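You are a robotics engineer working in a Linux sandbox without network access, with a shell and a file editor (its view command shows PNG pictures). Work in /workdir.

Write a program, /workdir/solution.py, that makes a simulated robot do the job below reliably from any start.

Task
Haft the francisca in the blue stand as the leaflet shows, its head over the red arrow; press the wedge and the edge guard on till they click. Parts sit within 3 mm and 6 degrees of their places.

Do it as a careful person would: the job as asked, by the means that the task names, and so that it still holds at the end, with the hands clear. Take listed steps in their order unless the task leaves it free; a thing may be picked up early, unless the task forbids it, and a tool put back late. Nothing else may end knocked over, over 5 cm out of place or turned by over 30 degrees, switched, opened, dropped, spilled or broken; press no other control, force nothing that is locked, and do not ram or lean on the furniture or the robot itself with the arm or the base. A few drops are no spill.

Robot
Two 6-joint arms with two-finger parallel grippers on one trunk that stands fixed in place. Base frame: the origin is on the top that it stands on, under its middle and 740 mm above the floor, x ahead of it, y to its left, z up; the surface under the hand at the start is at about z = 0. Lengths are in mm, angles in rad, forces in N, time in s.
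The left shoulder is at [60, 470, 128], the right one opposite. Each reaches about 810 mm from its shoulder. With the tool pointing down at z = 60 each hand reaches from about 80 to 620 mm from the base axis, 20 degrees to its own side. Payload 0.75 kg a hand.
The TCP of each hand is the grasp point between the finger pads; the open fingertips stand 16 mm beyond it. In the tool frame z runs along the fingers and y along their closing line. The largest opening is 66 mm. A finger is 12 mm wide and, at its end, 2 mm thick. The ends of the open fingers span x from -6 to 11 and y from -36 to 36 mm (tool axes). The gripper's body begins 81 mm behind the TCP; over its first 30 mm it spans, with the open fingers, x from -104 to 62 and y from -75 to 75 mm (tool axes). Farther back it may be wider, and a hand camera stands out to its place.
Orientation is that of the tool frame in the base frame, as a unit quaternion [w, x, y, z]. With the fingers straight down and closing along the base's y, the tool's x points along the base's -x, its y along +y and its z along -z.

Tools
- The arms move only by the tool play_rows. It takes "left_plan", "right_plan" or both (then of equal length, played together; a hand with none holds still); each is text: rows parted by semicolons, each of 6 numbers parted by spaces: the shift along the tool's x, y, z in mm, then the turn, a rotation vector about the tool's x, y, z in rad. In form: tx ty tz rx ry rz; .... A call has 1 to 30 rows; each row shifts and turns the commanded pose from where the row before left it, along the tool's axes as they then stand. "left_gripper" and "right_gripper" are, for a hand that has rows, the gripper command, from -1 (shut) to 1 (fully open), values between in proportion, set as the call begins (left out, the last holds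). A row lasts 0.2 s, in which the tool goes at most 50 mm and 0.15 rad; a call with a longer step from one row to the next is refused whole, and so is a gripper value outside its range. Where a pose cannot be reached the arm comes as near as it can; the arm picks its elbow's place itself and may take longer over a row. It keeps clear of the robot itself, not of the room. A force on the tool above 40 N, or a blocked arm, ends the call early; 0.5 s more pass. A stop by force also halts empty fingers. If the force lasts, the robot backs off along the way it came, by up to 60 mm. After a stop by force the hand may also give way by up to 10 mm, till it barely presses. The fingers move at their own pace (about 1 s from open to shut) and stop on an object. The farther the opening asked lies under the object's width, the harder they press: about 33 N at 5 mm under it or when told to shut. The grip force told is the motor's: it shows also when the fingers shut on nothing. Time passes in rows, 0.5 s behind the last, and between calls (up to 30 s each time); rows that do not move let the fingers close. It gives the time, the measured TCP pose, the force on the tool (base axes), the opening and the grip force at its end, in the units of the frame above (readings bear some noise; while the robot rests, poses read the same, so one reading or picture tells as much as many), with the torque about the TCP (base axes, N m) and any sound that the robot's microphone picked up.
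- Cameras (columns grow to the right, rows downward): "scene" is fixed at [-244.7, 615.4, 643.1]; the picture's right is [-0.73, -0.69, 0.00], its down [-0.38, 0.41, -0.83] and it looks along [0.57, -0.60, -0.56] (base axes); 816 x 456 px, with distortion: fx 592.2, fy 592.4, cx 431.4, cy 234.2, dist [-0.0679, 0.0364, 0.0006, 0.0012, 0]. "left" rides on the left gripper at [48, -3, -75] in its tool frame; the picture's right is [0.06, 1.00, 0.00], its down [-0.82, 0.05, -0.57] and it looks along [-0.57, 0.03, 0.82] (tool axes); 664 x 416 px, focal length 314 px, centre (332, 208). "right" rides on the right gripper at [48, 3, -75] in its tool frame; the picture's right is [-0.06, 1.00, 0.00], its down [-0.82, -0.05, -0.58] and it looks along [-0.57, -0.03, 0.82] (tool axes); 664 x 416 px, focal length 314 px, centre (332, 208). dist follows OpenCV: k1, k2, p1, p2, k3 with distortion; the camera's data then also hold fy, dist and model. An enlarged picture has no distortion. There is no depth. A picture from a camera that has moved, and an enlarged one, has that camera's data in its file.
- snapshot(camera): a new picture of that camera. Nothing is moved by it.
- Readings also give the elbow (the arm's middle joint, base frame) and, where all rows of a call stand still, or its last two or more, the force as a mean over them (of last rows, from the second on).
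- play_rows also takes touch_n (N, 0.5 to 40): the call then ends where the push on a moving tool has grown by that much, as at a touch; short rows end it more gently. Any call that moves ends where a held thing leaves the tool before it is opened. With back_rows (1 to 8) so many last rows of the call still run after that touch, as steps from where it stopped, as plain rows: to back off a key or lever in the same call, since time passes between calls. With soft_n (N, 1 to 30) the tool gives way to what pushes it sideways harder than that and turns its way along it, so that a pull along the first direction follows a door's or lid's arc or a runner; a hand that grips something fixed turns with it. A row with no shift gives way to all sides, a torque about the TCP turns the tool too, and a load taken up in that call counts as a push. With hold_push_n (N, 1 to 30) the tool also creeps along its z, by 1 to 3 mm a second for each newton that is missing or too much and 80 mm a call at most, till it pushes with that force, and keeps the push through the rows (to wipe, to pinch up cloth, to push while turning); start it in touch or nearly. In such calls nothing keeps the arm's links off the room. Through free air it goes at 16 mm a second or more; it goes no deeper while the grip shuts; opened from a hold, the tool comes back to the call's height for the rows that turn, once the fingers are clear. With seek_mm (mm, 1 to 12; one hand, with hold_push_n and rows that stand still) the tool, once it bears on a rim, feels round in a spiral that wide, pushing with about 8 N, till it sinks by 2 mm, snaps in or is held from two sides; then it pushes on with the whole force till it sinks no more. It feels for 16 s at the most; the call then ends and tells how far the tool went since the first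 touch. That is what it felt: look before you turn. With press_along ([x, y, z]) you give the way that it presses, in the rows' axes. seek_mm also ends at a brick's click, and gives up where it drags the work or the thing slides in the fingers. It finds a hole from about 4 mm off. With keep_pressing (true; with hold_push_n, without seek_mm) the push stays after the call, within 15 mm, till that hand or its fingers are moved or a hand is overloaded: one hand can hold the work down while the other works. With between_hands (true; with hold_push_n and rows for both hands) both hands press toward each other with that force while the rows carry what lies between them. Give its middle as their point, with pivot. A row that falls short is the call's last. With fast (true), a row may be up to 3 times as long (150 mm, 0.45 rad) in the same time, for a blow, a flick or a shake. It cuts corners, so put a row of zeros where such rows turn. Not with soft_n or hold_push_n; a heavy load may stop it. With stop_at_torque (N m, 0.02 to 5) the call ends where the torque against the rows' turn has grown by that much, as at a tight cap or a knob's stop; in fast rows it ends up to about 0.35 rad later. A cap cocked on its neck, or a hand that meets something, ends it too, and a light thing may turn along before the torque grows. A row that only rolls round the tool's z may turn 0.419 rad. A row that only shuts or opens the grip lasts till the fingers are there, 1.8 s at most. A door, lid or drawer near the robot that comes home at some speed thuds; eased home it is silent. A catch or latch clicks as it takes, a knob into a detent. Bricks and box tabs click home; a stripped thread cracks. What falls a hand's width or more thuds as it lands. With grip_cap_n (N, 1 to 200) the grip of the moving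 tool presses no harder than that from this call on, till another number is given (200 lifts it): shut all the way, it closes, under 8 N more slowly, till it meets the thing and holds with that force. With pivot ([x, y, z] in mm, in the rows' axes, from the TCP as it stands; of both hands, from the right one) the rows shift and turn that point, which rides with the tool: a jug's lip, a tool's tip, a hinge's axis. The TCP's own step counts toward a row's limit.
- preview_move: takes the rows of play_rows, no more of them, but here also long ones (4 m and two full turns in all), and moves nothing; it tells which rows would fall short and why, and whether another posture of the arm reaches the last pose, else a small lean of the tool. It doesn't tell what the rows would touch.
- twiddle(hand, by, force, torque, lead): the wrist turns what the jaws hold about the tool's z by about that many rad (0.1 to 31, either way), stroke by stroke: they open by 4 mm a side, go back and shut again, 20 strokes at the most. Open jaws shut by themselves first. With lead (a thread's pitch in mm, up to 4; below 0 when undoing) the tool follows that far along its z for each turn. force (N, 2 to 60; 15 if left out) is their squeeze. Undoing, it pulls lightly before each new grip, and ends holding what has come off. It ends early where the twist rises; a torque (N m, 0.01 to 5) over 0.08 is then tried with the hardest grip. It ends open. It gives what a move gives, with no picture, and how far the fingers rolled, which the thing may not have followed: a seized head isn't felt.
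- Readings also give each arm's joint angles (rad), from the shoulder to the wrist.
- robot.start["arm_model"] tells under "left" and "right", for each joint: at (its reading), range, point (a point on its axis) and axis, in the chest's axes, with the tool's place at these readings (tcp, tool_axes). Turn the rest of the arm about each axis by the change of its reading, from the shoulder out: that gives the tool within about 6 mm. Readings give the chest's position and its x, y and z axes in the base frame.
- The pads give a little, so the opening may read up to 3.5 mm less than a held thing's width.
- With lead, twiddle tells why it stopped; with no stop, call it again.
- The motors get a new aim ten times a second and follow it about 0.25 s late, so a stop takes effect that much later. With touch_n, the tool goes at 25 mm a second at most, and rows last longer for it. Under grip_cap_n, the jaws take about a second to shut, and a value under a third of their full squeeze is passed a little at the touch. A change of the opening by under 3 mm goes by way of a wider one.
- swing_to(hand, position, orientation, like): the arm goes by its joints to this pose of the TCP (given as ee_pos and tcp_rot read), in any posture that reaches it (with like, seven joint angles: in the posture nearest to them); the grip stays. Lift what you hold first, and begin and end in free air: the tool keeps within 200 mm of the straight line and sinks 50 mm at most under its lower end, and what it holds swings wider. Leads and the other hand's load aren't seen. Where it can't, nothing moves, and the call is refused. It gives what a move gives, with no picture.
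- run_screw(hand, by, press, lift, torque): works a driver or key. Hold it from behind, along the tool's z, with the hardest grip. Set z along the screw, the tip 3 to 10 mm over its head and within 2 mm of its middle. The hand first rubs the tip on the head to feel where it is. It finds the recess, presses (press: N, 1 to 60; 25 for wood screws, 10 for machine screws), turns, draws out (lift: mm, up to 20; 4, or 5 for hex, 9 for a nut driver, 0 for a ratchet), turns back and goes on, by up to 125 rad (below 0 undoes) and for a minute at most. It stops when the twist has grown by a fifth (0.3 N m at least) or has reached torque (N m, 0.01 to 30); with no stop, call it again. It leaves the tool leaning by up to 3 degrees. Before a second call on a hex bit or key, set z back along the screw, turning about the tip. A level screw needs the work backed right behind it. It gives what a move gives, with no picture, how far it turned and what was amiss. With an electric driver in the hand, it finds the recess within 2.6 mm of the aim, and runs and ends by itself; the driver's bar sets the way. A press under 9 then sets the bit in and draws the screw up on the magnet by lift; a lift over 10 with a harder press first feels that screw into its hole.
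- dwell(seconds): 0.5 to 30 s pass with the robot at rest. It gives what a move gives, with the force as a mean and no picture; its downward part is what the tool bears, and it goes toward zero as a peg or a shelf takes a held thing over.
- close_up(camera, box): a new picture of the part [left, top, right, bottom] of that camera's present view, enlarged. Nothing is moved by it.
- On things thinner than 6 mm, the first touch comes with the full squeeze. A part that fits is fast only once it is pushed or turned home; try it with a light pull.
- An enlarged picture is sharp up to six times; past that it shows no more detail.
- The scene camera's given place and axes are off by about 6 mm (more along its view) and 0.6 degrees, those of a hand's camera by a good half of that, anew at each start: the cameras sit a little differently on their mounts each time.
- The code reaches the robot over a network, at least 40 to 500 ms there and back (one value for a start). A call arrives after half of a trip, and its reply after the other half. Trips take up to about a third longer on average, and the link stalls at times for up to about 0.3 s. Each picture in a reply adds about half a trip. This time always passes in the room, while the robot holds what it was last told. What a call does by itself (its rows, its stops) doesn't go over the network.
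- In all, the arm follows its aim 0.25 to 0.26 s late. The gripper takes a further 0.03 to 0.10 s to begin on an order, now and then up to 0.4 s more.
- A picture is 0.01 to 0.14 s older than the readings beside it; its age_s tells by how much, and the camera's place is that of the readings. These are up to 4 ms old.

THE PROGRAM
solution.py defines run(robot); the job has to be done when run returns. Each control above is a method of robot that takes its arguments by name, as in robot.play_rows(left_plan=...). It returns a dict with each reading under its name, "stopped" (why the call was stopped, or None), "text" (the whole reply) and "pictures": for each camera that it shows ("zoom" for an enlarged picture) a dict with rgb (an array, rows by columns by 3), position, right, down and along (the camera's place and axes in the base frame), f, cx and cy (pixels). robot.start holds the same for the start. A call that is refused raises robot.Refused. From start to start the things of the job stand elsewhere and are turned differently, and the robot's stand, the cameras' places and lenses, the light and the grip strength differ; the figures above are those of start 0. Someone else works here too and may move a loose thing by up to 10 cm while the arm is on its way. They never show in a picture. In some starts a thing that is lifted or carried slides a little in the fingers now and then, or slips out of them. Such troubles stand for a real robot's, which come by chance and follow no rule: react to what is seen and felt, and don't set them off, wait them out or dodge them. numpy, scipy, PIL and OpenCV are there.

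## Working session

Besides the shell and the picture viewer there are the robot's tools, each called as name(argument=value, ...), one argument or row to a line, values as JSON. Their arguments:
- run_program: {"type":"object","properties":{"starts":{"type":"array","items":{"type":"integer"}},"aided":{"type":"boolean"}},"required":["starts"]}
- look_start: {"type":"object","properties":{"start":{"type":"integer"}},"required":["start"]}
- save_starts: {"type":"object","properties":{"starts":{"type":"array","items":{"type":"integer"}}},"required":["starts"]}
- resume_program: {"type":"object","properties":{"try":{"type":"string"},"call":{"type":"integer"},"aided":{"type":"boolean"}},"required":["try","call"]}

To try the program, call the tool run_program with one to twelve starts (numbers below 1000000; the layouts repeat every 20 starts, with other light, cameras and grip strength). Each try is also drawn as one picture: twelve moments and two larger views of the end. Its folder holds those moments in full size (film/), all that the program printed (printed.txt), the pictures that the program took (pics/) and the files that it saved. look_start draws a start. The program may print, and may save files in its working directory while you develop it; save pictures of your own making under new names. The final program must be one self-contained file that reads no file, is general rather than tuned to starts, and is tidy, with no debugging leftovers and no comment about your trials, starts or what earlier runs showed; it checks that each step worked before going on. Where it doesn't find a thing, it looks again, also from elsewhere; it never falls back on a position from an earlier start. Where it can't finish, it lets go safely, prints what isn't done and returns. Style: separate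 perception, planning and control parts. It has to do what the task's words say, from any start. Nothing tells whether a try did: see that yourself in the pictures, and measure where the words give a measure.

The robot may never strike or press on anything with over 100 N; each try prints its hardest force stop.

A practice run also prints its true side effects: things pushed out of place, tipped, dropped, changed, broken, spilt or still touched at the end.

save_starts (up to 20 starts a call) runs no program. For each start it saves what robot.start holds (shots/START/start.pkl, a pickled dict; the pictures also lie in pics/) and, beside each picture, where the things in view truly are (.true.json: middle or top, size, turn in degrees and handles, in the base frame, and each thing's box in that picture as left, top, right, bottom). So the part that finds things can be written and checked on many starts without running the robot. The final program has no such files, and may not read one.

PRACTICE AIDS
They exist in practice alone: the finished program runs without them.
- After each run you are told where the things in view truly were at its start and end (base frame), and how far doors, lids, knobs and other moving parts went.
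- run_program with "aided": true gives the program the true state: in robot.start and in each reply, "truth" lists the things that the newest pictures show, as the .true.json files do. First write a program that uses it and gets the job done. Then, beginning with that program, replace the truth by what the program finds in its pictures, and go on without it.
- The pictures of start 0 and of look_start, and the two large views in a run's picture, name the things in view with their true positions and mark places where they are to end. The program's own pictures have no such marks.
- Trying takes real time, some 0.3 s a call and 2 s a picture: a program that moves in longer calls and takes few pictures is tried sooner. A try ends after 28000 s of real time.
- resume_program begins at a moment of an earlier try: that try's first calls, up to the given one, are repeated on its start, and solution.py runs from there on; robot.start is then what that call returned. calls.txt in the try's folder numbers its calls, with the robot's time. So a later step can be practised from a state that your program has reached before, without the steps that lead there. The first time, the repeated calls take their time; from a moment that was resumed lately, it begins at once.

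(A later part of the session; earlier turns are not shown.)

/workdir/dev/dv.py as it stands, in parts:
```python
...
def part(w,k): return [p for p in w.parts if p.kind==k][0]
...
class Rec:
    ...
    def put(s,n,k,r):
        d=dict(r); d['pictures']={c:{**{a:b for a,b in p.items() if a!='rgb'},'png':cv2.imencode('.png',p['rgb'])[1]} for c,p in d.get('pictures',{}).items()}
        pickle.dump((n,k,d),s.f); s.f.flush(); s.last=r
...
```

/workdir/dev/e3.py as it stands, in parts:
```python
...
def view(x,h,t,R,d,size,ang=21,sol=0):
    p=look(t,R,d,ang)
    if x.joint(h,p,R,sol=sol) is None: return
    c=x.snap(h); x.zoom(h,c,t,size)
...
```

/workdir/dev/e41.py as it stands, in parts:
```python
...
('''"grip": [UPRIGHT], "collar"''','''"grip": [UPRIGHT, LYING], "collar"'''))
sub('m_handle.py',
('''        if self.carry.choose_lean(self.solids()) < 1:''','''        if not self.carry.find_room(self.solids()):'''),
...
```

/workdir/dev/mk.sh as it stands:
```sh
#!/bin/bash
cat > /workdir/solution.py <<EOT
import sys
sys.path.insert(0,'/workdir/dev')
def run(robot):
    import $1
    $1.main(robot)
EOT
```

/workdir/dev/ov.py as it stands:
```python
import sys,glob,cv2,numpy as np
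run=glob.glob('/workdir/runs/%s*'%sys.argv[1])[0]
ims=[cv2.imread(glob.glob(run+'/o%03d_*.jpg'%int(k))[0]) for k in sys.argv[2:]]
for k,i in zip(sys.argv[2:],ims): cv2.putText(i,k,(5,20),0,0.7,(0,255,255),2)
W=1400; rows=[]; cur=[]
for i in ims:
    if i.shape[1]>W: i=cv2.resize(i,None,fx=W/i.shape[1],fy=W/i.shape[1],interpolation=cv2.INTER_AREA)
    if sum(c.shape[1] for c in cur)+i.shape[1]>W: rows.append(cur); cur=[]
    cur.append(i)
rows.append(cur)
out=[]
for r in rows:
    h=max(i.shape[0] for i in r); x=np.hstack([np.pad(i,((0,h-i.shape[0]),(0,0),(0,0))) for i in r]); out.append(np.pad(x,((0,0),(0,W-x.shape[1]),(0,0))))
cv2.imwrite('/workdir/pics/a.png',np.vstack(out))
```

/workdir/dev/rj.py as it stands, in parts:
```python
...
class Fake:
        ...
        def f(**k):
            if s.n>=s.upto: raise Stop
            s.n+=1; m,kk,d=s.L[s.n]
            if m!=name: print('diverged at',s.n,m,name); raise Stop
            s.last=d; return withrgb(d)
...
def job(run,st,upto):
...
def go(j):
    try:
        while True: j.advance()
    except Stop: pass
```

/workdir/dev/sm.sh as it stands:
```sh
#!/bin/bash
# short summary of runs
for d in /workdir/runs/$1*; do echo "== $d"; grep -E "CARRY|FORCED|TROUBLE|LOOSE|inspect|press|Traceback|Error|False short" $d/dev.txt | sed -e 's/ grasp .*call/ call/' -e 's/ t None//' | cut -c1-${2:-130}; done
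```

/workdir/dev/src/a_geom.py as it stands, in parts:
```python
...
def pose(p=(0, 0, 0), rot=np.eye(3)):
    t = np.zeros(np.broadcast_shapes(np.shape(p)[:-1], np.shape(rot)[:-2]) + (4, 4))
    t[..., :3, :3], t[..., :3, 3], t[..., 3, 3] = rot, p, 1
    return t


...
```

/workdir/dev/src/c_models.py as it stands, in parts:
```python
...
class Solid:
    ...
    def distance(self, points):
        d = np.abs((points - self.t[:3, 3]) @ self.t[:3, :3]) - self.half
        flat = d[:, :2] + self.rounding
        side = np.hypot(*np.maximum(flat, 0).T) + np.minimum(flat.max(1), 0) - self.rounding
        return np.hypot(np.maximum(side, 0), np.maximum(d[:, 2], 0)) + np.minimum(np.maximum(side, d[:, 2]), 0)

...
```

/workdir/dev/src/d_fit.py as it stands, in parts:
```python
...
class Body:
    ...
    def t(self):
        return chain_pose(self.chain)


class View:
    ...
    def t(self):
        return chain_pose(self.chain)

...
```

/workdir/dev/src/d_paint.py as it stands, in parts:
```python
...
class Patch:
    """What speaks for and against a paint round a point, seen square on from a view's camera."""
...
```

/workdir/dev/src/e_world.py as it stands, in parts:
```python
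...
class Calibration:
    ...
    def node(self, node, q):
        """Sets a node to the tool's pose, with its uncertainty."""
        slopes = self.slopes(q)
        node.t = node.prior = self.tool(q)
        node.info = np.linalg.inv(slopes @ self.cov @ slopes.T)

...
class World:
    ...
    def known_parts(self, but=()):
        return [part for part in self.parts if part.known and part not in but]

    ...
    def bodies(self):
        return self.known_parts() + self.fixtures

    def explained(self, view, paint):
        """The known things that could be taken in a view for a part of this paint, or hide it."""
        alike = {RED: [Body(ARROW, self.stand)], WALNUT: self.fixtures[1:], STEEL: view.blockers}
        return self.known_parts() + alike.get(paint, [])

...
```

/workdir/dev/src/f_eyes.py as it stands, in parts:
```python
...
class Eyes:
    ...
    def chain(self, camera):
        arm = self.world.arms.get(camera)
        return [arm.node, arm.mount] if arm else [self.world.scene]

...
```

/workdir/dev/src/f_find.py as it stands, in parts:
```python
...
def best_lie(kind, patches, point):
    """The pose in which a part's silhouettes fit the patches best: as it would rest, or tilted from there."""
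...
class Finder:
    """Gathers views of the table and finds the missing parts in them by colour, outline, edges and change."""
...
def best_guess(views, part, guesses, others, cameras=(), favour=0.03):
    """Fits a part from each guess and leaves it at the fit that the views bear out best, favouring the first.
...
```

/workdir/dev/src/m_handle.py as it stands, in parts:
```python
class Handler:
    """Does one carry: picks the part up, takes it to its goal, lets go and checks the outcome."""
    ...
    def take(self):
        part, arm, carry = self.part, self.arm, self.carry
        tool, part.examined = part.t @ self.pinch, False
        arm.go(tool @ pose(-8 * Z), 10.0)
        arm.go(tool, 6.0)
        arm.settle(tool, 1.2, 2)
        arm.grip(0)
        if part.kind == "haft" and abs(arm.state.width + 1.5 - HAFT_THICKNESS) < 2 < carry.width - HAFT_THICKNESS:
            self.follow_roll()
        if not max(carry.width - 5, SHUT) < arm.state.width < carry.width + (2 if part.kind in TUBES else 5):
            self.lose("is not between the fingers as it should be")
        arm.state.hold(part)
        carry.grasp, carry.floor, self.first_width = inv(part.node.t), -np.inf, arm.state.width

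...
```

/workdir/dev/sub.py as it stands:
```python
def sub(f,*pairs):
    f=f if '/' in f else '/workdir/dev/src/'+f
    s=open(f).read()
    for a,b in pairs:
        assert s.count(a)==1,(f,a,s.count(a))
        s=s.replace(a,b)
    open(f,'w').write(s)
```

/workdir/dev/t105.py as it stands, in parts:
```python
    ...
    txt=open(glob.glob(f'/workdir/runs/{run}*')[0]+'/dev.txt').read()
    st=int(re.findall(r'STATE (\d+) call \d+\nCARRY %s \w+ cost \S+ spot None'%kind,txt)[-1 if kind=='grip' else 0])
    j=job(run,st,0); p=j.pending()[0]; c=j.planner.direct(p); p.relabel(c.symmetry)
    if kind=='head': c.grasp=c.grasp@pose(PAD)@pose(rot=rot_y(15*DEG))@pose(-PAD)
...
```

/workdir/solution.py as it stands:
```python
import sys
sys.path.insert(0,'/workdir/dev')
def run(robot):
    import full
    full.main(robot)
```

```bash
cd /workdir/dev; grep STATE ../runs/049_start209/dev.txt | tail -3; python3 - <<'E'
from sub import sub
sub('m_handle.py',("""        if not max(carry.width - 5, SHUT) < arm.state.width < carry.width + (2 if part.kind in TUBES else 5):
""","""        blocked = part.kind == "ring" and distance(arm.state.t, tool)[0] > 4
        if blocked or not max(carry.width - 5, SHUT) < arm.state.width < carry.width + (2 if part.kind in TUBES else 5):
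"""))
E
echo /workdir/runs/049_start227/state14.pkl > resume.txt; ./mk.sh full
```

```text
STATE 18 call 396
STATE 19 call 404
STATE 20 call 412
```

resume_program(
  try="049_start227",
  call=295,
  aided=true,
)

```text
start 227: the program ran to its end; ended at 1119 s after 235 calls; force stops 0; side effects: none; picture: runs/050_start227/film.png
truly, at the start (base frame, mm): short hickory haft middle [95.0, -46.0, 25.0], turned 0.0 degrees; brass grip ring middle [88.0, 324.0, 7.0], turned -33.0 degrees; leather grip middle [63.0, 252.0, 45.0], turned -164.0 degrees; brass grip ring middle [213.0, 202.0, 17.0], turned 115.0 degrees; copper collar middle [238.0, -89.0, 22.0], turned 146.0 degrees; blunt francisca head middle [250.0, -324.0, 73.0], turned 91.0 degrees; walnut wedge middle [164.0, -275.0, 32.0], turned -90.0 degrees; red leather edge guard middle [204.0, -207.0, 14.0], turned 6.0 degrees; leaflet middle [410.0, 190.0, 133.0], turned -97.0 degrees
truly, at the end (base frame, mm): short hickory haft middle [215.0, -22.0, 112.0], turned 90.0 degrees; brass grip ring middle [215.0, -23.0, 135.0], turned 87.0 degrees; leather grip middle [215.0, -22.0, 83.0], turned -86.0 degrees; brass grip ring middle [215.0, -21.0, 31.0], turned 93.0 degrees; copper collar middle [215.0, -24.0, 205.0], turned 88.0 degrees; blunt francisca head middle [215.0, -74.0, 257.0], turned 86.0 degrees; walnut wedge middle [215.0, -25.0, 265.0], turned 89.0 degrees; red leather edge guard middle [214.0, -141.0, 254.0], turned 92.0 degrees; leaflet middle [410.0, 190.0, 133.0], turned -97.0 degrees
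The francisca is hafted.
calls 530 real 276 cpu 84
```

```bash
cd /workdir/dev; head -30 ../runs/050_start227/dev.txt | cut -c1-170; echo /workdir/runs/049_start209/state20.pkl > resume.txt; head -75 ../runs/049_start209/dev.txt | sed -n '18,75p' | cut -c1-170
```

```text
cwd /workdir/runs/050_start227 layout 7 drops []
STATE 14 call 295
  travel left [424. 404. 349.] err 2.1 call 296
  travel left [346. 127. 201.] err 4.2 call 298
  locate left True [-0.5 -0.3  0.3  0.2  0.   0. ]
  identify 6 [274.  98.   6.] 2 True
 found 
    ring [281.8  98.8   7. ] E[ 0.8 -2.2  0. ] y-1 t0/180 
    collar [ 343.3 -158.6   13.1] E[ 2.3 -2.6 -0.9] y1 t1/0 
    guard [ 202.2 -210.8   13.4] E[-1.8 -3.8 -0.5] y0 t0/0 stand [214.  -21.7   0. ] call 300
CARRY ring left cost 7.5 spot [ 40. 140.   7.] w 4 open 26 back 50 grasp [17.2  3.5 13. ] call 300 t None
  travel left [276. 100.  78.] err 7.0 call 302
   fit 1 ring [0.66] E[ 0.6 -2.1  1. ] y-2 t1/180 L 0.96 arm 1.9/0.2
  travel left [257.  97.  73.] err 7.1 call 305
   fit 2 ring [0.65] E[-0.  -1.8  1.5] y-1 t1/180 L 0.95 arm 0.8/0.3
   fit 3 ring [0.55] E[-0.4 -2.   1.1] y-2 t1/180 L 0.84 arm 0.6/0.1
  take [ 1.3 -0.   0.4  0.   0.2 -0.2] width 5.1
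   hold 4 0.89 [ 0.  -1.7 -3.1 -4.7  0.2 -0.4] 5.0 E[ 1.4 -2.8 -2.4] y-7 t5/178
  travel left [ 30. 162.  64.] err 8.9 call 317
   hold 5 0.94 [-0.   0.  -0.2  0.6  0.1 -0. ] 4.7 E[ 0.7 -1.7 -3.3] y-7 t1/177
  press 3 short -2.5 off 2.3 turn 0.6 [ 0.   2.2 18.7] ['thud']
   fit 6 ring [0.8]  L 1.12 arm 1.3/0.1
STATE 15 call 326
CARRY ring left cost 2.9 spot None w 34 open 56 back 50 grasp [-2.5  2.5 11.3] call 326 t None
  travel left [ 38. 146.  79.] err 4.6 call 328
   fit 7 ring [0.74]  L 1.04 arm 0.9/0.4
  travel left [ 56. 184.  52.] err 8.1 call 330
   fit 8 ring [0.56]  L 0.87 arm 1.7/0.2
   fit 9 ring [0.67]  L 0.97 arm 0.4/0.1
  take [-1.  -2.6  1.   0.3  0.3  0.2] width 31.4
  travel right [ 272. -152.  184.] err 1.1 call 38
  locate right True [ 1.2  0.9  0.3  0.2 -0.1 -0.1]
  travel right [ 229. -155.  260.] err 1.1 call 41
  locate right True [-0.5 -0.5 -1.  -0.   0.1 -0. ]
  identify 7 [218. 140.  21.] 4 True
  identify 7 [ 48. 212.  46.] 2 False
  identify 6 [369. 165.   6.] 4 True
  identify 7 [280. 162.  16.] 4 False
  identify 6 [271. -27.  21.] 4 True
  identify 7 [ 43. 198.  26.] 2 False
  identify 8 [ 172. -266.   46.] 2 False
  identify 8 [ 172. -283.   36.] 2 False
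  travel right [ 424. -407.  351.] err 1.5 call 43
  travel left [ 47. 233. 202.] err 2.3 call 44
  locate left True [-1.5  3.2  1.2  0.3 -0.1  0.1]
  identify 7 [ 37. 212.  16.] 3 True
  travel left [424. 405. 349.] err 1.3 call 47
  travel right [ 242. -312.  174.] err 1.2 call 48
  locate right True [ 1.9  0.1 -1.5 -0.1 -0.1 -0. ]
  identify 8 [ 156. -339.   21.] 2 True
 found 
    ring [261.8 -31.9  15. ] E[-1.2  4.1  0. ] y0 t0/0 
    grip [ 38.  222.6  45. ] E[1.  2.6 0. ] y-0 t0/0 
    ring [366.6 161.5   7. ] E[-1.4 -0.5  0. ] y-1 t0/0 
    collar [205.7 141.   14. ] E[0.7 1.  0. ] y-0 t0/0 
    guard [ 155.4 -339.7   19.5] E[-0.7  1.3 -1.5] y6 t68/11 stand [265.4  31.4   0. ] call 50
CARRY guard right cost 10.7 spot [ 520.  -440.    49.2] w 28 open 50 back 28 grasp [13.5  9.9  0. ] call 50 t None
  travel right [ 166. -346.   52.] err 0.6 call 52
   fit 1 guard [0.59] E[-0.2  0.8 -0.5] y-0 t75/11 L 0.86 arm 1.6/0.2
   fit 2 guard [0.52] E[-2.5  0.4 -4.6] y-3 t70/11 L 0.76 arm 0.4/0.0
  !! TROUBLE the right arm was stopped: stopped in row 3 (right hand): the force on the tool passed its limit at 42 N (the readings are from after the stop); the commande
STATE 2 call 62
CARRY guard right cost 12.7 spot [ 440.  -440.    49.2] w 28 open 39 back 50 grasp [-6.5  9.9  0. ] call 62 t 138.7
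  travel right [ 175. -342.   70.] err 4.3 call 65
   fit 3 guard [0.57] E[ 0.7  3.9 -2.6] y-1 t69/11 L 0.83 arm 0.4/0.2
STATE 3 call 66
CARRY guard right cost 8.7 spot [ 440.  -440.    49.2] w 28 open 39 back 28 grasp [12.6  8.7  0. ] call 66 t None
  travel right [ 164. -345.   47.] err 1.5 call 68
   fit 4 guard [0.52] E[1.9 1.8 1.6] y4 t67/11 L 0.76 arm 0.5/0.1
STATE 4 call 69
CARRY guard right cost 11.5 spot [ 460.  -180.    49.2] w 28 open 39 back 50 grasp [ -5.1 -11.1   0. ] call 69 t None
  travel right [ 172. -363.   79.] err 2.2 call 72
   fit 5 guard [0.75] E[-0.1  3.6  0.3] y0 t65/11 L 1.02 arm 2.1/0.5
STATE 5 call 73
CARRY guard right cost 9.1 spot [ 460.  -180.    49.2] w 28 open 39 back 50 grasp [-5.1 11.1  0. ] call 73 t None
  travel right [ 183. -344.   77.] err 0.8 call 76
   fit 6 guard [0.69] E[ 1.   6.9 -4.3] y-0 t71/11 L 0.99 arm 0.5/0.1
STATE 6 call 77
CARRY guard right cost 8.6 spot [ 440.  -440.    49.2] w 28 open 39 back 28 grasp [12.6  8.7  0. ] call 77 t None
  travel right [ 166. -340.   46.] err 1.7 call 79
   fit 7 guard [0.48] E[ 0.6  6.  -6.6] y-0 t87/11 L 0.74 arm 0.2/0.1
  locate right False [0. 0. 0. 0. 0. 0.]
   fit 8 guard [0.67] E[ 0.5  7.5 -9.1] y-0 t85/11 L 0.94 arm 0.3/0.1
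   fit 9 guard [0.21] E[-2.2  8.1 -7.4] y-3 t74/11 L 0.31 arm 0.4/0.1
  locate right False [ 0.  0.  0. -0. -0.  0.]
   fit 10 guard [0.45] E[  3.5   6.4 -15.6] y0 t86/11 L 0.68 arm 0.4/0.1
  !! TROUBLE the right arm was stopped: stopped in row 2 (right hand): the force on the tool passed its limit at 47 N (the readings are from after the stop); the commande
STATE 7 call 88
```

resume_program(
  try="049_start209",
  call=412,
  aided=true,
)

```text
start 209: the program ran to its end; ended at 1599 s after 245 calls; force stops 2, the hardest at 47 N; side effects: none; picture: runs/051_start209/film.png
truly, at the start (base frame, mm): short hickory haft middle [145.0, 4.0, 25.0], turned 0.0 degrees; brass grip ring middle [368.0, 162.0, 7.0], turned 30.0 degrees; leather grip middle [37.0, 220.0, 45.0], turned -42.0 degrees; brass grip ring middle [263.0, -36.0, 15.0], turned 12.0 degrees; copper collar middle [205.0, 140.0, 14.0], turned 179.0 degrees; blunt francisca head middle [300.0, -274.0, 73.0], turned 91.0 degrees; walnut wedge middle [215.0, -225.0, 32.0], turned -90.0 degrees; red leather edge guard middle [156.0, -341.0, 21.0], turned -127.0 degrees; leaflet middle [514.0, 290.0, 133.0], turned -90.0 degrees
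truly, at the end (base frame, mm): short hickory haft middle [265.0, 28.0, 112.0], turned 90.0 degrees; brass grip ring middle [265.0, 28.0, 135.0], turned -90.0 degrees; leather grip middle [265.0, 29.0, 83.0], turned -92.0 degrees; brass grip ring middle [265.0, 30.0, 31.0], turned -92.0 degrees; copper collar middle [265.0, 26.0, 205.0], turned -91.0 degrees; blunt francisca head middle [264.0, -24.0, 257.0], turned 83.0 degrees; walnut wedge middle [265.0, 25.0, 265.0], turned -90.0 degrees; red leather edge guard middle [264.0, -91.0, 254.0], turned 84.0 degrees; leaflet middle [514.0, 290.0, 133.0], turned -90.0 degrees
Trouble: no hand can take the guard from where it lies
The francisca is hafted.
calls 657 real 335 cpu 104
```

```bash
cd /workdir/dev; rm resume.txt; ./sm.sh 051_start209 | head -40; grep -A6 "no hand" ../runs/051_start209/dev.txt | cut -c1-150; grep "guard \[" ../runs/051_start209/dev.txt | cut -c1-120 | head; python3 ov.py 049_start209 1 2 5 6
```

```text
== /workdir/runs/051_start209
CARRY ring left cost 5.3 spot [  60.  -140.    14.7] w 14 open 36 back 50 call 420
CARRY ring left cost 5.6 spot [  60.  -140.    14.7] w 14 open 36 back 50 call 424
  press 1 short 4.7 off 2.8 turn 0.9 [-0.3 -2.2  7.2] []
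CARRY ring right cost 0.8 spot None w 37 open 59 back 50 call 445
CARRY ring right cost 0.4 spot None w 37 open 59 back 50 call 452
  LOOSE short 61.9 off 2.8 turn 1.6 -> True short 50.5 off 2.7 turn 0.5
  press 3 short -1.5 off 1.7 turn 1.1 [0.2 0.5 8.1] []
  inspect True short -1.3 off 0.4 turn 0.5 twists [ 0.5  1.4 -0.6  0.1]
CARRY collar left cost 0.7 spot None w 26 open 48 back 50 call 497
  press 2 short 0.6 off 1.4 turn 0.8 [ 1.4 -2.4  6.4] []
  inspect True short 1.0 off 0.6 turn 1.7 twists [ 0.4  1.4 -0.8 -0.  -1.6]
CARRY head right cost 0.7 spot None w 12 open 34 back 50 call 538
  press 2 short 0.4 off 0.6 turn 1.1 [4.5 7.5 8.5] []
  inspect True short -0.1 off 1.5 turn 1.4 twists [-0.5  1.4 -0.8  0.2 -1.8 -0.3]
CARRY wedge right cost 1.4 spot None w 20 open 42 back 50 call 584
  press 2 short -1.2 off 1.2 turn 1.0 [-0.2 12.1  8.5] ['snap']
  inspect True short -0.7 off 0.2 turn 0.3 twists [ 0.3  1.4 -0.8  0.1 -1.4 -0.7  0.1]
  !! TROUBLE no hand can take the guard from where it lies call 612
CARRY guard right cost 0.2 spot None w 15 open 37 back 50 call 622
  press 2 short -3.7 off 0.9 turn 0.1 [ -4.8 -11.   -4.2] ['snap', 'snap']
  inspect True short 0.9 off 1.0 turn 2.0 twists [-0.2  1.4 -0.8  0.1 -1.6  0.  -0.  -0.5]
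  !! TROUBLE no hand can take the guard from where it lies call 612
STATE 28 call 612
  travel left [424. 406. 349.] err 0.9 call 613
  travel right [ 418. -405.  352.] err 6.6 call 614
  travel right [ 247. -422.  220.] err 3.2 call 617
  locate right True [-0.2  0.3 -0.2  0.1 -0.  -0.1]
  travel right [  88. -227.  178.] err 5.1 call 620
    guard [ 159.5 -334.7    5.4] E[  3.5   6.4 -15.6] y0 t86/11 stand [265.4  31.4   0. ] call 420
    guard [ 154.8 -337.4   19. ] E[-1.2  3.6 -1.9] y-0 t10/11 stand [265.4  31.4   0. ] call 622
   fit 38 guard [0.79] E[-0.6  2.4 -1.2] y-1 t7/11 L 1.12 arm 0.2/0.1
   fit 39 guard [0.72] E[ 0.1  2.8 -1.9] y-1 t9/11 L 1.04 arm 0.4/0.1
   fit 41 guard [0.55 0.55 0.47] E[0.1 0.3 2. ] y3 t87/93 head [0.   0.64 0.69] E[ 1.3 -0.3  1.7] y4 t2/93 L 0.82 arm 0.
   fit 42 guard [0.57 0.56 0.45] E[0.5 0.6 2.4] y6 t87/93 head [0.   0.63 0.67] E[ 1.5 -0.3  1.7] y3 t2/93 L 0.83 arm 0.
   fit 43 guard [0.58 0.61 0.47] E[ 0.7 -0.2  1.7] y-3 t87/93 head [0.59 0.57 0.65] E[0.8 0.4 1.6] y7 t2/93 L 0.85 arm 0
```

View /workdir/pics/a.png

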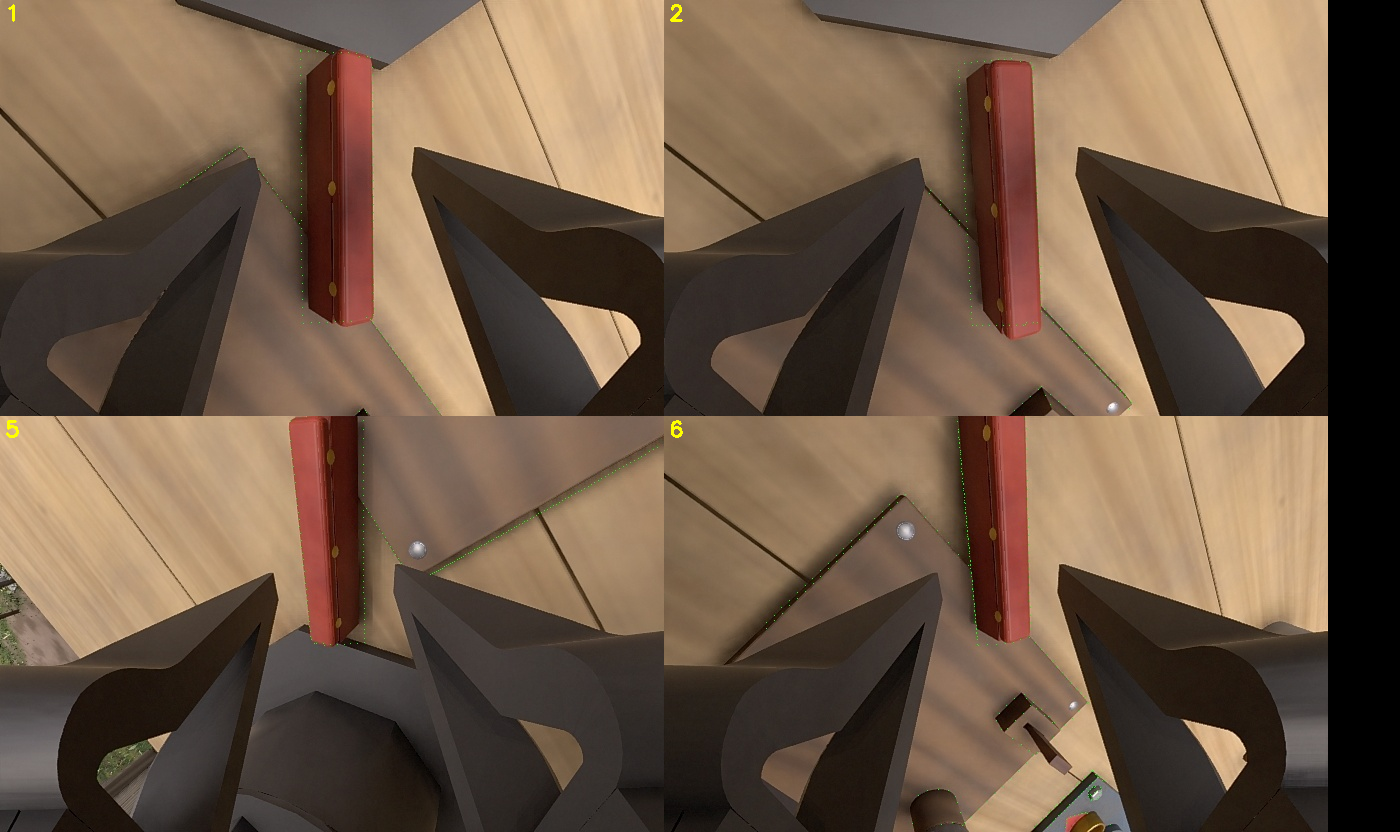

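```bash
cd /workdir/dev; sed -n 160,482p src/f_find.py
```

```text
def place_in_depth(tracers, mesh, t):
    """The pose that shows much like t in the first tracer's view and suits all of them best."""
    random, radius, ends = np.random.default_rng(0), mesh.radius, np.outer([0, mesh.high[2]], Z)
    for count, far, aside in ((4000, 1, 0.5), (1500, 0.5, 1), (800, 0.2, 0.7), (500, 0.08, 0.4)):
        middle = apply(t, mesh.middle)
        sight = unit(middle - tracers[0].view.t[:3, 3])
        side = unit(cross(sight, t[:3, 2]))
        d = np.vstack([np.zeros(5), random.uniform(-1, 1, (count, 5))])
        shifts = d[:, :3] @ [far * radius * 0.2 * sight, far * radius * 0.6 * t[:3, 2], aside * 4 * side]
        turns = Rotation.from_rotvec(d[:, 3:] @ [far * 0.2 * side, aside * 5 / radius * sight])
        moves = pose(middle + shifts, turns.as_matrix()) @ pose(-middle)
        sunk = apply(moves @ t, ends)[..., 2].min(1) < mesh.high[1] / 3
        t = moves[(sum(tracer.scores(mesh, t, moves) for tracer in tracers) - 9 * sunk).argmax()] @ t
    return t


def rested(world, t):
    """The pose in which the haft, lying on its flat side along the same line, rests on the table and the fixtures."""
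    along, balance = unit(t[:3, 2] * [1, 1, 0]), apply(t, HAFT_BALANCE * Z) * [1, 1, 0]
    flat = pose(balance - HAFT_BALANCE * along, np.c_[cross(Z, along), Z, along])
    points, slopes = apply(flat, PART_POINTS["haft"] * [0.6, 1, 1]), np.linspace(-0.45, 0.45, 181)
    heights = (world.ground(points) - points[:, 2] - np.outer(slopes, (points - balance) @ along)).max(1)
    return shifted(turned(flat, cross(along, Z) * slopes[heights.argmin()], balance), heights.min() * Z)


def rest_haft(world, haft, views, score):
    """A lying haft's height shows poorly: takes it to be at rest, unless it shows much better higher up."""
    free, guesses = haft.t, [rested(world, rested(world, haft.t) @ pose((x, 0, z))) for x in (0, 7, -7) for z in (0, 12, -12)]
    haft.put(guesses[0], mm=[3, 3, 1.2], deg=[0.5, 0.5, 4])
    if best_guess(views, haft, guesses, world.bodies()) < score - 0.12 and apply(free - haft.t, HAFT_BALANCE * Z)[2] > 0:
        haft.put(free, mm=2.5, deg=2)


def end_for_end(mesh, t):
    return [t @ pose(mesh.middle) @ turn @ pose(-mesh.middle) for turn in HALF_TURNS[::3]]


class Change:
    """What is new in the scene camera's view since an earlier one that had a part in its own place."""

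    def __init__(self, world, part, view, earlier):
        ratios = np.log((view.smooth + 12) / (earlier.smooth + 12))
        size = np.abs(ratios - np.median(ratios, (0, 1))).max(2)
        before = Body(part.mesh, Node(world.stand.t @ PLACES[part.kind]))
        clear = ~covered(view, [before, *view.blockers, *earlier.blockers], 12)
        self.world, self.view, self.layer = world, view, np.where(size > 0.06, 1, -1) * clear
        _, _, stats, pixels = cv2.connectedComponentsWithStats(np.uint8((size > 0.1) & clear))
        points = view.on_level(pixels, world.ground(view.on_level(pixels, 10)) + 5)
        areas = stats[:, 4] * (view.project(points)[1] / view.f) ** 2
        able = (areas > 4 * part.mesh.radius) & (areas < 200 * part.mesh.radius) & on_table(points)
        self.points = points[able][np.argsort(-areas[able])[:3]]

    def agreement(self, mesh, t):
        """From -1 where nothing is new at a mesh's pose to 1 where all is; 0 where that cannot be seen."""
        points = apply(t, mesh.specks)
        return (self.view.sample(self.layer, points) * self.view.shows(points + 3 * Z, self.world.bodies())).mean()


def on_table(points):
    return (points[..., 0] > -110) & (points[..., 0] < 680) & (np.abs(points[..., 1]) < 600)


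class Finder:
    """Gathers views of the table and finds the missing parts in them by colour, outline, edges and change."""

    def __init__(self, world, scene, earlier):
        """Begins with a view of the scene camera, and has its earlier ones for some kinds of parts."""
        self.world, self.wide, self.close, self.tried = world, [scene], [], []
        self.changes = {part.kind: Change(world, part, scene, earlier[part.kind])
                        for part in self.missing() if part.kind in earlier}
        self.loose, self.blobs = functools.cache(self.unexplained), functools.cache(self.find_blobs)
        self.tracer, self.traces = functools.cache(lambda view: Tracer(view, world)), functools.cache(self.find_traces)

    def missing(self):
        return [part for part in self.world.parts if not part.known]

    def unexplained(self, view, paint):
        """Where a view shows a paint that no known part accounts for."""
        return (view.paints[paint] > 0.5) & ~covered(view, self.world.explained(view, paint), 3.5)

    def find_blobs(self, view):
        """Paint and place (at the height of a low part) of the unexplained blots, the largest first."""
        free, found = ~covered(view, [self.world.leaflet] if self.world.leaflet else [], 4), []
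        for paint in sorted({part.paint for part in self.missing()} - {WOOD}):
            mask = np.uint8(self.loose(view, paint) & free)
            count, labels = cv2.connectedComponents(cv2.morphologyEx(mask, cv2.MORPH_CLOSE, np.ones((4, 4))))
            areas, us, vs = (np.bincount(labels[rows, columns], weights, count) for weights in (None, columns, rows))
            for k in np.nonzero(areas > 12)[0]:
                point = view.on_level(np.array([us[k], vs[k]]) / areas[k], 18)
                area = areas[k] * (view.project(point)[1] / view.f) ** 2
                if (900 if paint == STEEL else 70) < area < 12000 and on_table(point):
                    found.append((area, paint, point))
        return [(paint, point) for _, paint, point in sorted(found, key=first, reverse=True)]

    def votes(self, paint, points):
        """For each wide view and point: how much of the paint lies round it, or -1 where it is out of sight."""
        found = []
        for view in self.wide:
            table = cv2.integral(np.uint8(self.loose(view, paint)))
            pixels, depth = view.project(points)
            half = 20 * view.f / np.maximum(depth, 50)[:, None]
            (u0, v0), (u1, v1) = (np.clip(pixels + s * half, 0, view.size).astype(int).T for s in (-1, 1))
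            share = (table[v1, u1] + table[v0, u0] - table[v0, u1] - table[v1, u0]) / (4 * half[:, 0] ** 2)
            found.append(np.where(view.shows(points, self.world.known_parts()) & (depth < 1200), share, -1))
        return np.array(found)

    def sightings(self):
        """The blots that the views agree on: paint, point, and the views that show it."""
        found = []
        for view in self.wide[::-1]:
            for paint, point in self.blobs(view):
                if any(paint == other and np.linalg.norm(point - at) < 20 for other, at, _ in found):
                    continue
                points = view.on_level(view.project(point)[0], np.arange(6.0, 62, 5))
                votes = self.votes(paint, points)
                k = np.where(votes < 0, 0, np.sqrt(np.abs(votes)) - 0.2).sum(0).argmax()
                views = [other for other, vote in zip(self.wide, votes[:, k]) if vote > 0.05]
                if len(views) > 0.55 * (votes[:, k] >= 0).sum():
                    found.append((paint, points[k], views))
        return found

    def sharpest(self, point, views):
        """Up to four views of a point, from unlike sides and enlarged where there are such."""
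        def room(view):
            pixel, depth = view.project(point)
            return view.f / depth * view.inside(pixel, 22 * view.f / depth) + 0.01
        rest = [max([view] + [near for near in self.close if near.chain == view.chain], key=room) for view in views]
        chosen = []
        while rest and len(chosen) < 4:
            view = max(rest, key=lambda v: np.sqrt(room(v)) * min([1.0] + [parting(point, v, c) for c in chosen]))
            rest.remove(view)
            chosen.append(view)
        return chosen

    def identify(self, paint, point, views):
        """Tries the missing parts of a paint at a point, and notes the one that fits."""
        world, parts = self.world, {part.kind: part for part in self.missing() if part.paint == paint}
        kinds = [kind for kind, mesh in MESHES.items() if mesh.paint[0] == paint and (kind in parts or kind not in PLACES)]
        radius = max(MESHES[kind].radius for kind in kinds) * 1.2 + 45
        patches = [Patch(view, point, radius, paint, world.explained(view, paint), world.known_parts()) for view in views]
        _, t, kind = max(((*best_lie(kind, patches, point), kind) for kind in kinds), key=first)
        fill, seen = np.array([patch.agreement(MESHES[kind], t) for patch in patches]).T
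        if kind not in parts or np.sort(seen)[-2] < 0.5 or fill @ seen < (0.1 if kind == "head" else 0.5) * seen.sum():
            return False
        return self.note(parts[kind], t, views)

    def note(self, part, t, views):
        """Takes a part to be near a pose. Those whose colour is no sure sign must be borne out by their edges too."""
        part.put(t, mm=2.5, deg=7)
        score = best_guess(views, part, [t], self.world.bodies(), list(dict.fromkeys(view.chain[0] for view in views)))
        if part.kind == "haft" and abs(t[2, 2]) < 0.5:
            rest_haft(self.world, part, views, score)
        part.known = part.kind not in PLACES or score > LEAST_LIKENESS[part.kind]
        turn_spine(part, views)
        for memory in (self.loose, self.blobs, self.tracer):
            memory.cache_clear()
        return part.known

    def news(self, kind):
        """The points at which the scene has changed while a part of this kind went missing."""
        return self.changes[kind].points if kind in self.changes else np.zeros((0, 3))

    def wishes(self, view):
        """What a view should enlarge, as points with a border: its blots, and where the wedge may be if that is missing."""
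        found = [(point, 60) for _, point, views in self.sightings() if view in views][:6]
        if any(part.kind == "wedge" for part in self.missing()):
            found += [(point, 60) for point in self.news("wedge")] + [(apply(self.world.stand.t, [-5, -310, 10]), 95)]
        return found

    def find_traces(self, view, kind):
        """Poses that a view's edges suggest for the haft anywhere, or for the wedge at a change or on its board."""
        propose = functools.partial(self.tracer(view).proposals, kind)
        if kind == "wedge":
            board = apply(self.world.stand.t, spread(-45, 35, -355, -265, 10, 2, 2))
            return propose(self.news(kind) - 5 * Z, 18) + propose(board, 60)
        return propose(self.news(kind) - 5 * Z, 90) + propose(spread(0, 600, -500, 500, 0, 7, 11), 60) if kind == "haft" else []

    def witnesses(self, mesh, t):
        """The views that show most of a mesh at a pose."""
        return [view for view in self.wide if view.shows(apply(t, mesh.specks[:40]), self.world.known_parts()).mean() > 0.55]

    def guesses(self, part):
        """The poses to try by edges: where a part was last, in or above its own place, and what the newest views suggest."""
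        place = self.world.stand.t @ PLACES[part.kind]
        yield from [part.t, place, shifted(place, 10 * Z), shifted(place, 20 * Z)]
        for view in self.wide[1:][-3:]:
            for t in self.traces(view, part.kind):
                tracers = [self.tracer(other) for other in dict.fromkeys([view, *self.witnesses(part.mesh, t)[:4]])]
                for way in end_for_end(part.mesh, t) if len(tracers) > 1 else ():
                    yield place_in_depth(tracers, part.mesh, way)

    def judge(self, part, t):
        """How well a part near a pose is borne out (less where few views show it large), the fitted pose, the views."""
        middle, trial = apply(t, part.mesh.middle), Part(part.kind, part.base, part.home, part.gates)
        views = self.sharpest(middle, self.witnesses(part.mesh, t))
        large = sum(view.f * part.mesh.radius > 36 * view.project(middle)[1] for view in views)
        trial.put(t, mm=4, deg=4)
        score = best_guess(views, trial, [t], self.world.bodies()) - 0.1 * max(3 - large, 0)
        if part.kind in self.changes:
            score += 0.2 * self.changes[part.kind].agreement(part.mesh, trial.t)
        return score, trial.t, views

    def trace(self, part):
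        """Notes a part where it is borne out well. Else returns the sightings of it that are worth a look."""
        mesh, judge = part.mesh, functools.partial(self.judge, part)
        _, t, _ = max(map(judge, self.guesses(part)), key=first)
        slides = [way @ pose(k * mesh.radius / 10 * Z) for way in end_for_end(mesh, t) for k in range(-5, 6)]
        score, t, views = max(map(judge, slides if part.kind == "haft" else end_for_end(mesh, t)), key=first)
        need = LEAST_LIKENESS["head"] if part.kind == "head" else np.interp(len(self.wide), (4, 10), (0.8, 0.68))
        if score > need and self.note(part, t, views):
            return []
        return ([(part.paint, point, self.wide[-1:]) for point in self.news(part.kind)]
                + [(part.paint, apply(t, mesh.middle), views)] * bool(score > 0.4))

    def solve(self):
        """Places all missing parts that the views tell enough about. Returns the sightings that are left."""
        while self.missing():
            left = self.sightings()
            for paint, point, views in left:
                tried = any(count == len(views) and np.linalg.norm(point - at) < 15 for at, count in self.tried)
                if not tried and max(parting(point, a, b) for a in views for b in views) > 18 * DEG:
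                    if self.identify(paint, point, self.sharpest(point, views)):
                        break
                    self.tried.append((point, len(views)))
            else:
                return left + [sighting for part in self.missing() if part.kind in PLACES for sighting in self.trace(part)]
        return []


def parting(point, a, b):
    """The angle between two views of a point."""
    return angle_between(a.t[:3, 3] - point, b.t[:3, 3] - point)


RIVETS = np.array([[(x + dx, 7.5, 7 + dz) for dx in range(-3, 4) for dz in range(-2, 3)] for x in (-36, 0, 36)])


def spine_evidence(guard, views):
    """Above 0 where the yellow rivets show on the side that is taken for the guard's spine."""
    evidence = 0.5 * guard.t[2, 2]
    for view in views:
        eye = unit(apply(inv(guard.t), view.t[:3, 3]))
        yellow = np.clip(view.table[1] - colours(view.smooth)[..., 1] - 0.1, 0, 0.4)
        for sign in (1, -1):
            rivets = view.sample(yellow, apply(guard.t, RIVETS * [1, np.sign(eye[1]), sign]))
            evidence += sign * rivets.max(1).sum() * min(2 * abs(eye[1]), 1)
    return evidence


def turn_spine(guard, views):
    """Turns the guard's model over where the views tell so: its outline is the same both ways up."""
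    if guard.kind == "guard" and spine_evidence(guard, views) < 0:
        guard.put(guard.t @ HALF_TURNS[2], mm=2, deg=5)


def lookalikes(part):
    """The poses that look much like a part's own from above: a tube's when rolled, the wedge's end for end."""
    if part.kind == "wedge":
        return end_for_end(part.mesh, part.t)
    return [part.t @ pose(rot=rot_z(a * DEG)) for a in (0, 45, 90, 135)]


def nudges(part):
    """The poses that a part may have if it lies a little off on the table."""
    middle = apply(part.t, part.mesh.middle)
    return [shifted(turned(part.t, turn / part.mesh.radius * Z, middle), [x, y, 0])
            for turn in (0, 5, -5) for x in (0, 5, -5) for y in (0, 5, -5)]


def slips(part, tool):
    """The poses into which a part may have slid or turned between the pads."""
    pad, gripped = apply(tool, PAD), tool @ part.node.prior
    lengthwise = (18, -18, 28, -28) if part.kind == "haft" and part.failed_picks else ()
    return ([shifted(turned(gripped, tool[:3, 1] * angle * DEG, pad), tool[:3, :3] @ [x, 0, z])
             for angle in (0, 12, -12, 25, -25, 40, -40) for x in (0, 8, -8) for z in (0, 8, -8)]
            + [gripped @ pose(slide * Z) for slide in lengthwise])


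def misfits(part):
    """The poses that a part may have on its base: caught on the way in, or the guard swung with the head."""
    if part.kind == "guard":
        return [part.base.t @ pose(rot=rot_z(a * DEG)) @ part.home for a in (0, 2, -2, 4, -4, 6, -6, 9, -9)]
    return [part.seat(short) for short in np.arange(0, part.gates[0] + 1, 8)]


def best_guess(views, part, guesses, others, cameras=(), favour=0.03):
    """Fits a part from each guess and leaves it at the fit that the views bear out best, favouring the first.

    A guess gains nothing by lying outside a view that shows the first one.
    """
    found, starts, node, count = [], [camera.t for camera in cameras], part.node, 0
    for k, t in enumerate(guesses):
        node.t = node.prior = inv(chain_pose(part.chain[:-1])) @ t
        scores = likenesses(Fit(views, [part], [node, *cameras], (7, 4, 2, 1.2), others, 160), part, others)
        count = count if k else len(scores)
        score = float(np.mean(scores + [0.4] * (count - len(scores)) or [0.0]))
        found.append((score + favour * (k == 0), score, node.t, node.t if k else node.prior))
        for camera, start in zip(cameras, starts):
            camera.t = start
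    _, score, node.t, node.prior = max(found, key=first)
    return score


def grounded(t, mesh):
    """A mesh's pose t, lowered onto the table."""
    return shifted(t, -apply(t, mesh.v)[:, 2].min() * Z)


def lay_flat(world, part):
    """Sets a part down flat where it is nearly so, has even ground and leans on no other part."""
    t, mesh = part.t, part.mesh
    ups = [t[:3, 2], unit(Z - t[2, 2] * t[:3, 2])] if part.kind in TUBES else t[:3, :3].T
    up = max((axis * np.sign(axis[2]) for axis in ups), key=lambda axis: axis[2])
    flat = turned(t, log_rot(turn_onto(up, Z)), apply(t, mesh.middle))
    points = apply(flat, mesh.v)
    ground = world.ground(points)
    rise = ground.max() - points[:, 2].min()
    others = [solid for other in world.known_parts([part]) for solid in other.solids()]
    if (angle_between(up, Z) * mesh.radius < 5.5 and np.ptp(ground) < 1 and abs(rise) < 7
            and clearance(apply(t, PART_POINTS[part.kind]), others) > 3):
        part.put(shifted(flat, rise * Z), mm=[3, 3, 0.3], deg=[0.5, 0.5, 8])
```

```bash
cd /workdir/dev; grep -n "class Node" -A28 src/d_fit.py; grep -n "LEAST_LIKENESS =" -A3 src/*.py
cat > t110.py <<'E'
from rj import *
import re
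def hook(h,view):
    p=h.part; t0=p.t; out=[]; info=p.node.info; pr=p.node.prior
    for a in (0,45,90,135):
        p.put(t0,mm=2.5,deg=[15,4,4]); s=best_guess([view],p,[t0@pose(rot=rot_x(a*DEG))],h.world.bodies()); out.append('%.2f t%.0f z%.0f'%(s,np.arccos(abs(p.t[2,2]))/DEG,p.t[2,3]))
    print(name,p.kind,'t%.0f'%(np.arccos(abs(t0[2,2]))/DEG),out,[ (t['tilt'],t['centre'][2]) for t in h.eyes.robot.last['truth'] if 'guard' in t['name']],flush=True); raise Stop
Handler.sight=hook
for d in sorted(glob.glob('/workdir/runs/049_*')):
    name=d.split('/')[-1]; txt=open(d+'/dev.txt').read()
    for st in re.findall(r'STATE (\d+) call \d+\nCARRY guard',txt):
        go(job(name,st,9999))
E
python3 t110.py
```

```text
10:class Node:
11-    """A pose in a chain of poses, with a Gaussian prior."""
12-
13-    def __init__(self, t, mm=1.0, deg=1.0):
14-        self.t = t.copy()
15-        self.expect(t, mm, deg)
16-
17-    def expect(self, t, mm, deg, pivot=None):
18-        """Sets the prior, with its spreads along and about the axes of the node before it, at a pivot."""
19-        axes = np.kron(np.eye(2), t[:3, :3])
20-        if pivot is not None:
21-            axes[:3, 3:] = cross(t[:3, :3].T, pivot - t[:3, 3]).T
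22-        self.prior = t.copy()
23-        self.info = axes.T @ np.diag(1 / np.r_[np.ones(3) * mm, np.ones(3) * deg * DEG] ** 2) @ axes
24-
25-
26-def chain_pose(chain):
27-    t = np.eye(4)
28-    for node in chain:
29-        t = t @ node.t
30-    return t
31-
32-
33-class Body:
34-    """A mesh at the end of a chain of nodes."""
35-
36-    def __init__(self, mesh, *chain):
37-        self.mesh, self.chain = mesh, list(chain)
38-
src/d_paint.py:63:LEAST_LIKENESS = {kind: 0.45 if kind == "head" else 0.55 for kind in MESHES}
src/d_paint.py-64-
src/d_paint.py-65-
src/d_paint.py-66-def likenesses(fit, part, others):
049_start209 guard t70 ['0.66 t82 z16', '0.92 t56 z14', '0.75 t37 z14', '0.81 t14 z22'] [(11, 21.0)]
049_start209 guard t69 ['0.59 t84 z22', '0.69 t58 z24', '0.54 t24 z10', '0.88 t15 z19'] [(11, 21.0)]
049_start209 guard t67 ['1.02 t63 z23', '1.04 t23 z23', '0.77 t24 z19', '0.93 t67 z24'] [(11, 21.0)]
049_start209 guard t65 ['1.08 t73 z16', '0.92 t56 z24', '0.53 t11 z18', '0.97 t14 z17'] [(11, 21.0)]
049_start209 guard t71 ['1.00 t78 z11', '0.76 t60 z15', '0.65 t19 z8', '0.78 t13 z24'] [(11, 21.0)]
049_start228 guard t0 ['1.23 t1 z14', '0.63 t30 z9', '0.57 t82 z6', '0.76 t83 z10'] [(0, 14.0)]
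049_start230 guard t1 ['1.09 t6 z17', '0.65 t22 z24', '0.81 t81 z16', '0.52 t55 z20'] [(0, 22.0)]
049_start232 guard tnan ['1.19 t2 z13', '0.39 t20 z12', '0.81 t88 z6', '0.49 t58 z5'] [(0, 14.0)]
049_start234 guard t0 ['1.20 t1 z14', '0.75 t12 z14', '0.49 t21 z14', '0.44 t47 z8'] [(0, 14.0)]
049_start235 guard t0 ['1.21 t2 z14', '0.23 t37 z11', '0.27 t90 z14', '0.46 t58 z9'] [(0, 14.0)]
049_start236 guard t0 ['1.17 t2 z14', '0.29 t44 z13', '0.22 t87 z15', '0.43 t50 z11'] [(0, 14.0)]
049_start236 guard t0 ['1.12 t2 z14', '1.15 t5 z14', '0.61 t45 z11', '0.25 t62 z12'] [(0, 14.0)]/workdir/dev/t110.py:7: RuntimeWarning: invalid value encountered in arccos
  print(name,p.kind,'t%.0f'%(np.arccos(abs(t0[2,2]))/DEG),out,[ (t['tilt'],t['centre'][2]) for t in h.eyes.robot.last['truth'] if 'guard' in t['name']],flush=True); raise Stop
```

```bash
cd /workdir/dev; cat > t111.py <<'E'
from rj import *
import re
id0=Finder.identify
def idf(f,paint,point,views):
    x=id0(f,paint,point,views)
    if x:
        w=f.world; p=min([p for p in w.parts if p.known and p.paint==paint],key=lambda p:np.linalg.norm(p.t[:3,3]-point)); p.known=False; t0=p.t; kind=p.kind
        T=[t for t in j.r.L[0][2]['truth'] if kind==t['name'].split()[-1]]; T=min(T,key=lambda t:np.linalg.norm(t['centre']-point)) if T else {}
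        print(name,kind,'views',len(views),'t%.0f'%(np.arccos(min(abs(t0[2,2]),1))/DEG),T.get('tilt'),[(v.t[:3,3]-point).round() for v in views] if len(views)<3 else '')
        if kind=='guard':
            radius=MESHES[kind].radius*1.2+45; patches=[Patch(view, point, radius, paint, w.explained(view, paint), w.known_parts()) for view in views]; R=RESTS[kind]
            for r in R:
                RESTS[kind]=[r]; s,t=best_lie(kind,patches,point); p.put(t,mm=2.5,deg=7); L=best_guess(views,p,[t],w.bodies(),list(dict.fromkeys(view.chain[0] for view in views)))
                print('    ',round(s),'t%.0f'%(np.arccos(min(abs(t[2,2]),1))/DEG),'L %.2f'%L,'t%.0f'%(np.arccos(min(abs(p.t[2,2]),1))/DEG))
            RESTS[kind]=R
        p.put(t0,mm=2.5,deg=7)
    return x
Finder.identify=idf
def stop(*a): raise Stop
Job.next_carry=stop
for name in sys.argv[1:]:
    j=job(name,1,9999); j.survey.calibrated=False; go(j)
E
python3 t111.py 049_start209 049_start228 049_start230 049_start232 > /tmp/a.txt & python3 t111.py 049_start227 049_start234 049_start235 049_start236; wait; cat /tmp/a.txt
```

```text
Traceback (most recent call last):
  File "/workdir/dev/t111.py", line 22, in <module>
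    j=job(name,1,9999); j.survey.calibrated=False; go(j)
                                                   ~~^^^
  File "/workdir/dev/rj.py", line 26, in go
    while True: j.advance()
                ~~~~~~~~~^^
  File "/workdir/dev/src/n_job.py", line 54, in advance
    self.survey.explore()
    ~~~~~~~~~~~~~~~~~~~^^
  File "/workdir/dev/src/l_survey.py", line 30, in explore
    self.find_fixtures()
    ~~~~~~~~~~~~~~~~~~^^
  File "/workdir/dev/src/l_survey.py", line 19, in find_fixtures
    arm.park(place)
    ~~~~~~~~^^^^^^^
  File "/workdir/dev/src/k_control.py", line 140, in park
    self.travel(park_tool(self.side, *place))
    ~~~~~~~~~~~^^^^^^^^^^^^^^^^^^^^^^^^^^^^^^
  File "/workdir/dev/src/k_control.py", line 134, in travel
    raise Trouble("the %s arm finds no clear way" % self.side)
lib.Trouble: the left arm finds no clear way
Traceback (most recent call last):
  File "/workdir/dev/t111.py", line 22, in <module>
    j=job(name,1,9999); j.survey.calibrated=False; go(j)
                                                   ~~^^^
  File "/workdir/dev/rj.py", line 26, in go
    while True: j.advance()
                ~~~~~~~~~^^
  File "/workdir/dev/src/n_job.py", line 54, in advance
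    self.survey.explore()
    ~~~~~~~~~~~~~~~~~~~^^
  File "/workdir/dev/src/l_survey.py", line 30, in explore
    self.find_fixtures()
    ~~~~~~~~~~~~~~~~~~^^
  File "/workdir/dev/src/l_survey.py", line 19, in find_fixtures
    arm.park(place)
    ~~~~~~~~^^^^^^^
  File "/workdir/dev/src/k_control.py", line 140, in park
    self.travel(park_tool(self.side, *place))
    ~~~~~~~~~~~^^^^^^^^^^^^^^^^^^^^^^^^^^^^^^
  File "/workdir/dev/src/k_control.py", line 134, in travel
    raise Trouble("the %s arm finds no clear way" % self.side)
lib.Trouble: the left arm finds no clear way
```

```bash
cd /workdir/dev; sed -i 's/j.survey.calibrated=False;/j.survey.calibrated=False; j.world.walls=[];/' t111.py
python3 t111.py 049_start209 049_start228 049_start230 049_start232 > /tmp/a.txt 2>&1 & python3 t111.py 049_start227 049_start234 049_start235 049_start236 2>&1 | tail -40; wait; tail -40 /tmp/a.txt
```

```text
049_start227 guard views 4 t2 0 
     8712 t0 L 1.05 t2
     8452 t0 L 1.06 t2
     8320 t1 L 1.05 t2
049_start227 ring views 4 t1 0 
049_start227 collar views 4 t1 0 
049_start227 grip views 2 t5 0 [array([ 167., -532.,  176.]), array([-251.,  178.,  848.])]
049_start227 ring views 2 t2 0 [array([-274.,   96.,  893.]), array([ 144., -614.,  221.])]
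049_start234 grip views 4 t0 0 
049_start234 guard views 4 t6 0 
     8275 t0 L 0.94 t6
     6579 t90 L 0.52 t78
     1613 t40 L 0.31 t40
049_start234 collar views 4 t2 0 
049_start234 ring views 4 t1 0 
049_start234 ring views 3 t1 0 
049_start235 grip views 4 t0 0 
049_start235 collar views 4 t22 22 
049_start235 guard views 4 t0 0 
     4916 t0 L 1.08 t0
     3613 t90 L 0.43 t78
     3454 t16 L 1.04 t0
049_start235 ring views 2 t5 0 [array([-270.,  327.,  575.]), array([ 271., -476.,  224.])]
049_start235 ring views 4 t0 0 
049_start236 guard views 4 t0 0 
     8299 t0 L 1.08 t0
     7099 t90 L 0.52 t72
     7687 t5 L 1.08 t0
049_start236 collar views 4 t81 90 
049_start236 ring views 4 t1 0 
049_start236 ring views 4 t1 0 
049_start236 grip views 2 t89 90 [array([-485.,   85.,  785.]), array([  37., -666.,  219.])]
049_start209 collar views 4 t0 0 
049_start209 ring views 4 t1 0 
049_start209 ring views 4 t0 0 
049_start209 grip views 3 t0 0 
049_start209 guard views 2 t68 11 [array([147.,  -9., 211.]), array([131., 633., 206.])]
     3970 t10 L 0.94 t11
     4053 t90 L 0.70 t68
     3814 t73 L 0.70 t75
049_start228 guard views 4 t1 0 
     9326 t0 L 1.09 t1
     8243 t60 L 0.89 t44
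     7202 t19 L 0.61 t21
049_start228 grip views 4 t0 0 
049_start228 ring views 4 t1 0 
049_start228 collar views 2 t8 0 [array([  76., -590.,  199.]), array([-433., -724.,  866.])]
049_start228 ring views 4 t2 0 
049_start230 collar views 4 t16 16 
049_start230 guard views 4 t1 0 
     7020 t0 L 1.04 t1
     6149 t90 L 0.66 t69
     4263 t44 L 0.60 t59
049_start230 ring views 4 t0 0 
049_start230 ring views 4 t1 0 
049_start230 grip views 2 t11 0 [array([  44., -585.,  169.]), array([-438., -817.,  748.])]
049_start232 guard views 4 t2 0 
     6603 t0 L 0.97 t2
     5648 t70 L 0.65 t54
     265 t83 L 0.16 t86
049_start232 grip views 4 t56 56 
049_start232 ring views 4 t1 0 
049_start232 collar views 4 t1 0 
049_start232 ring views 4 t0 0 
```

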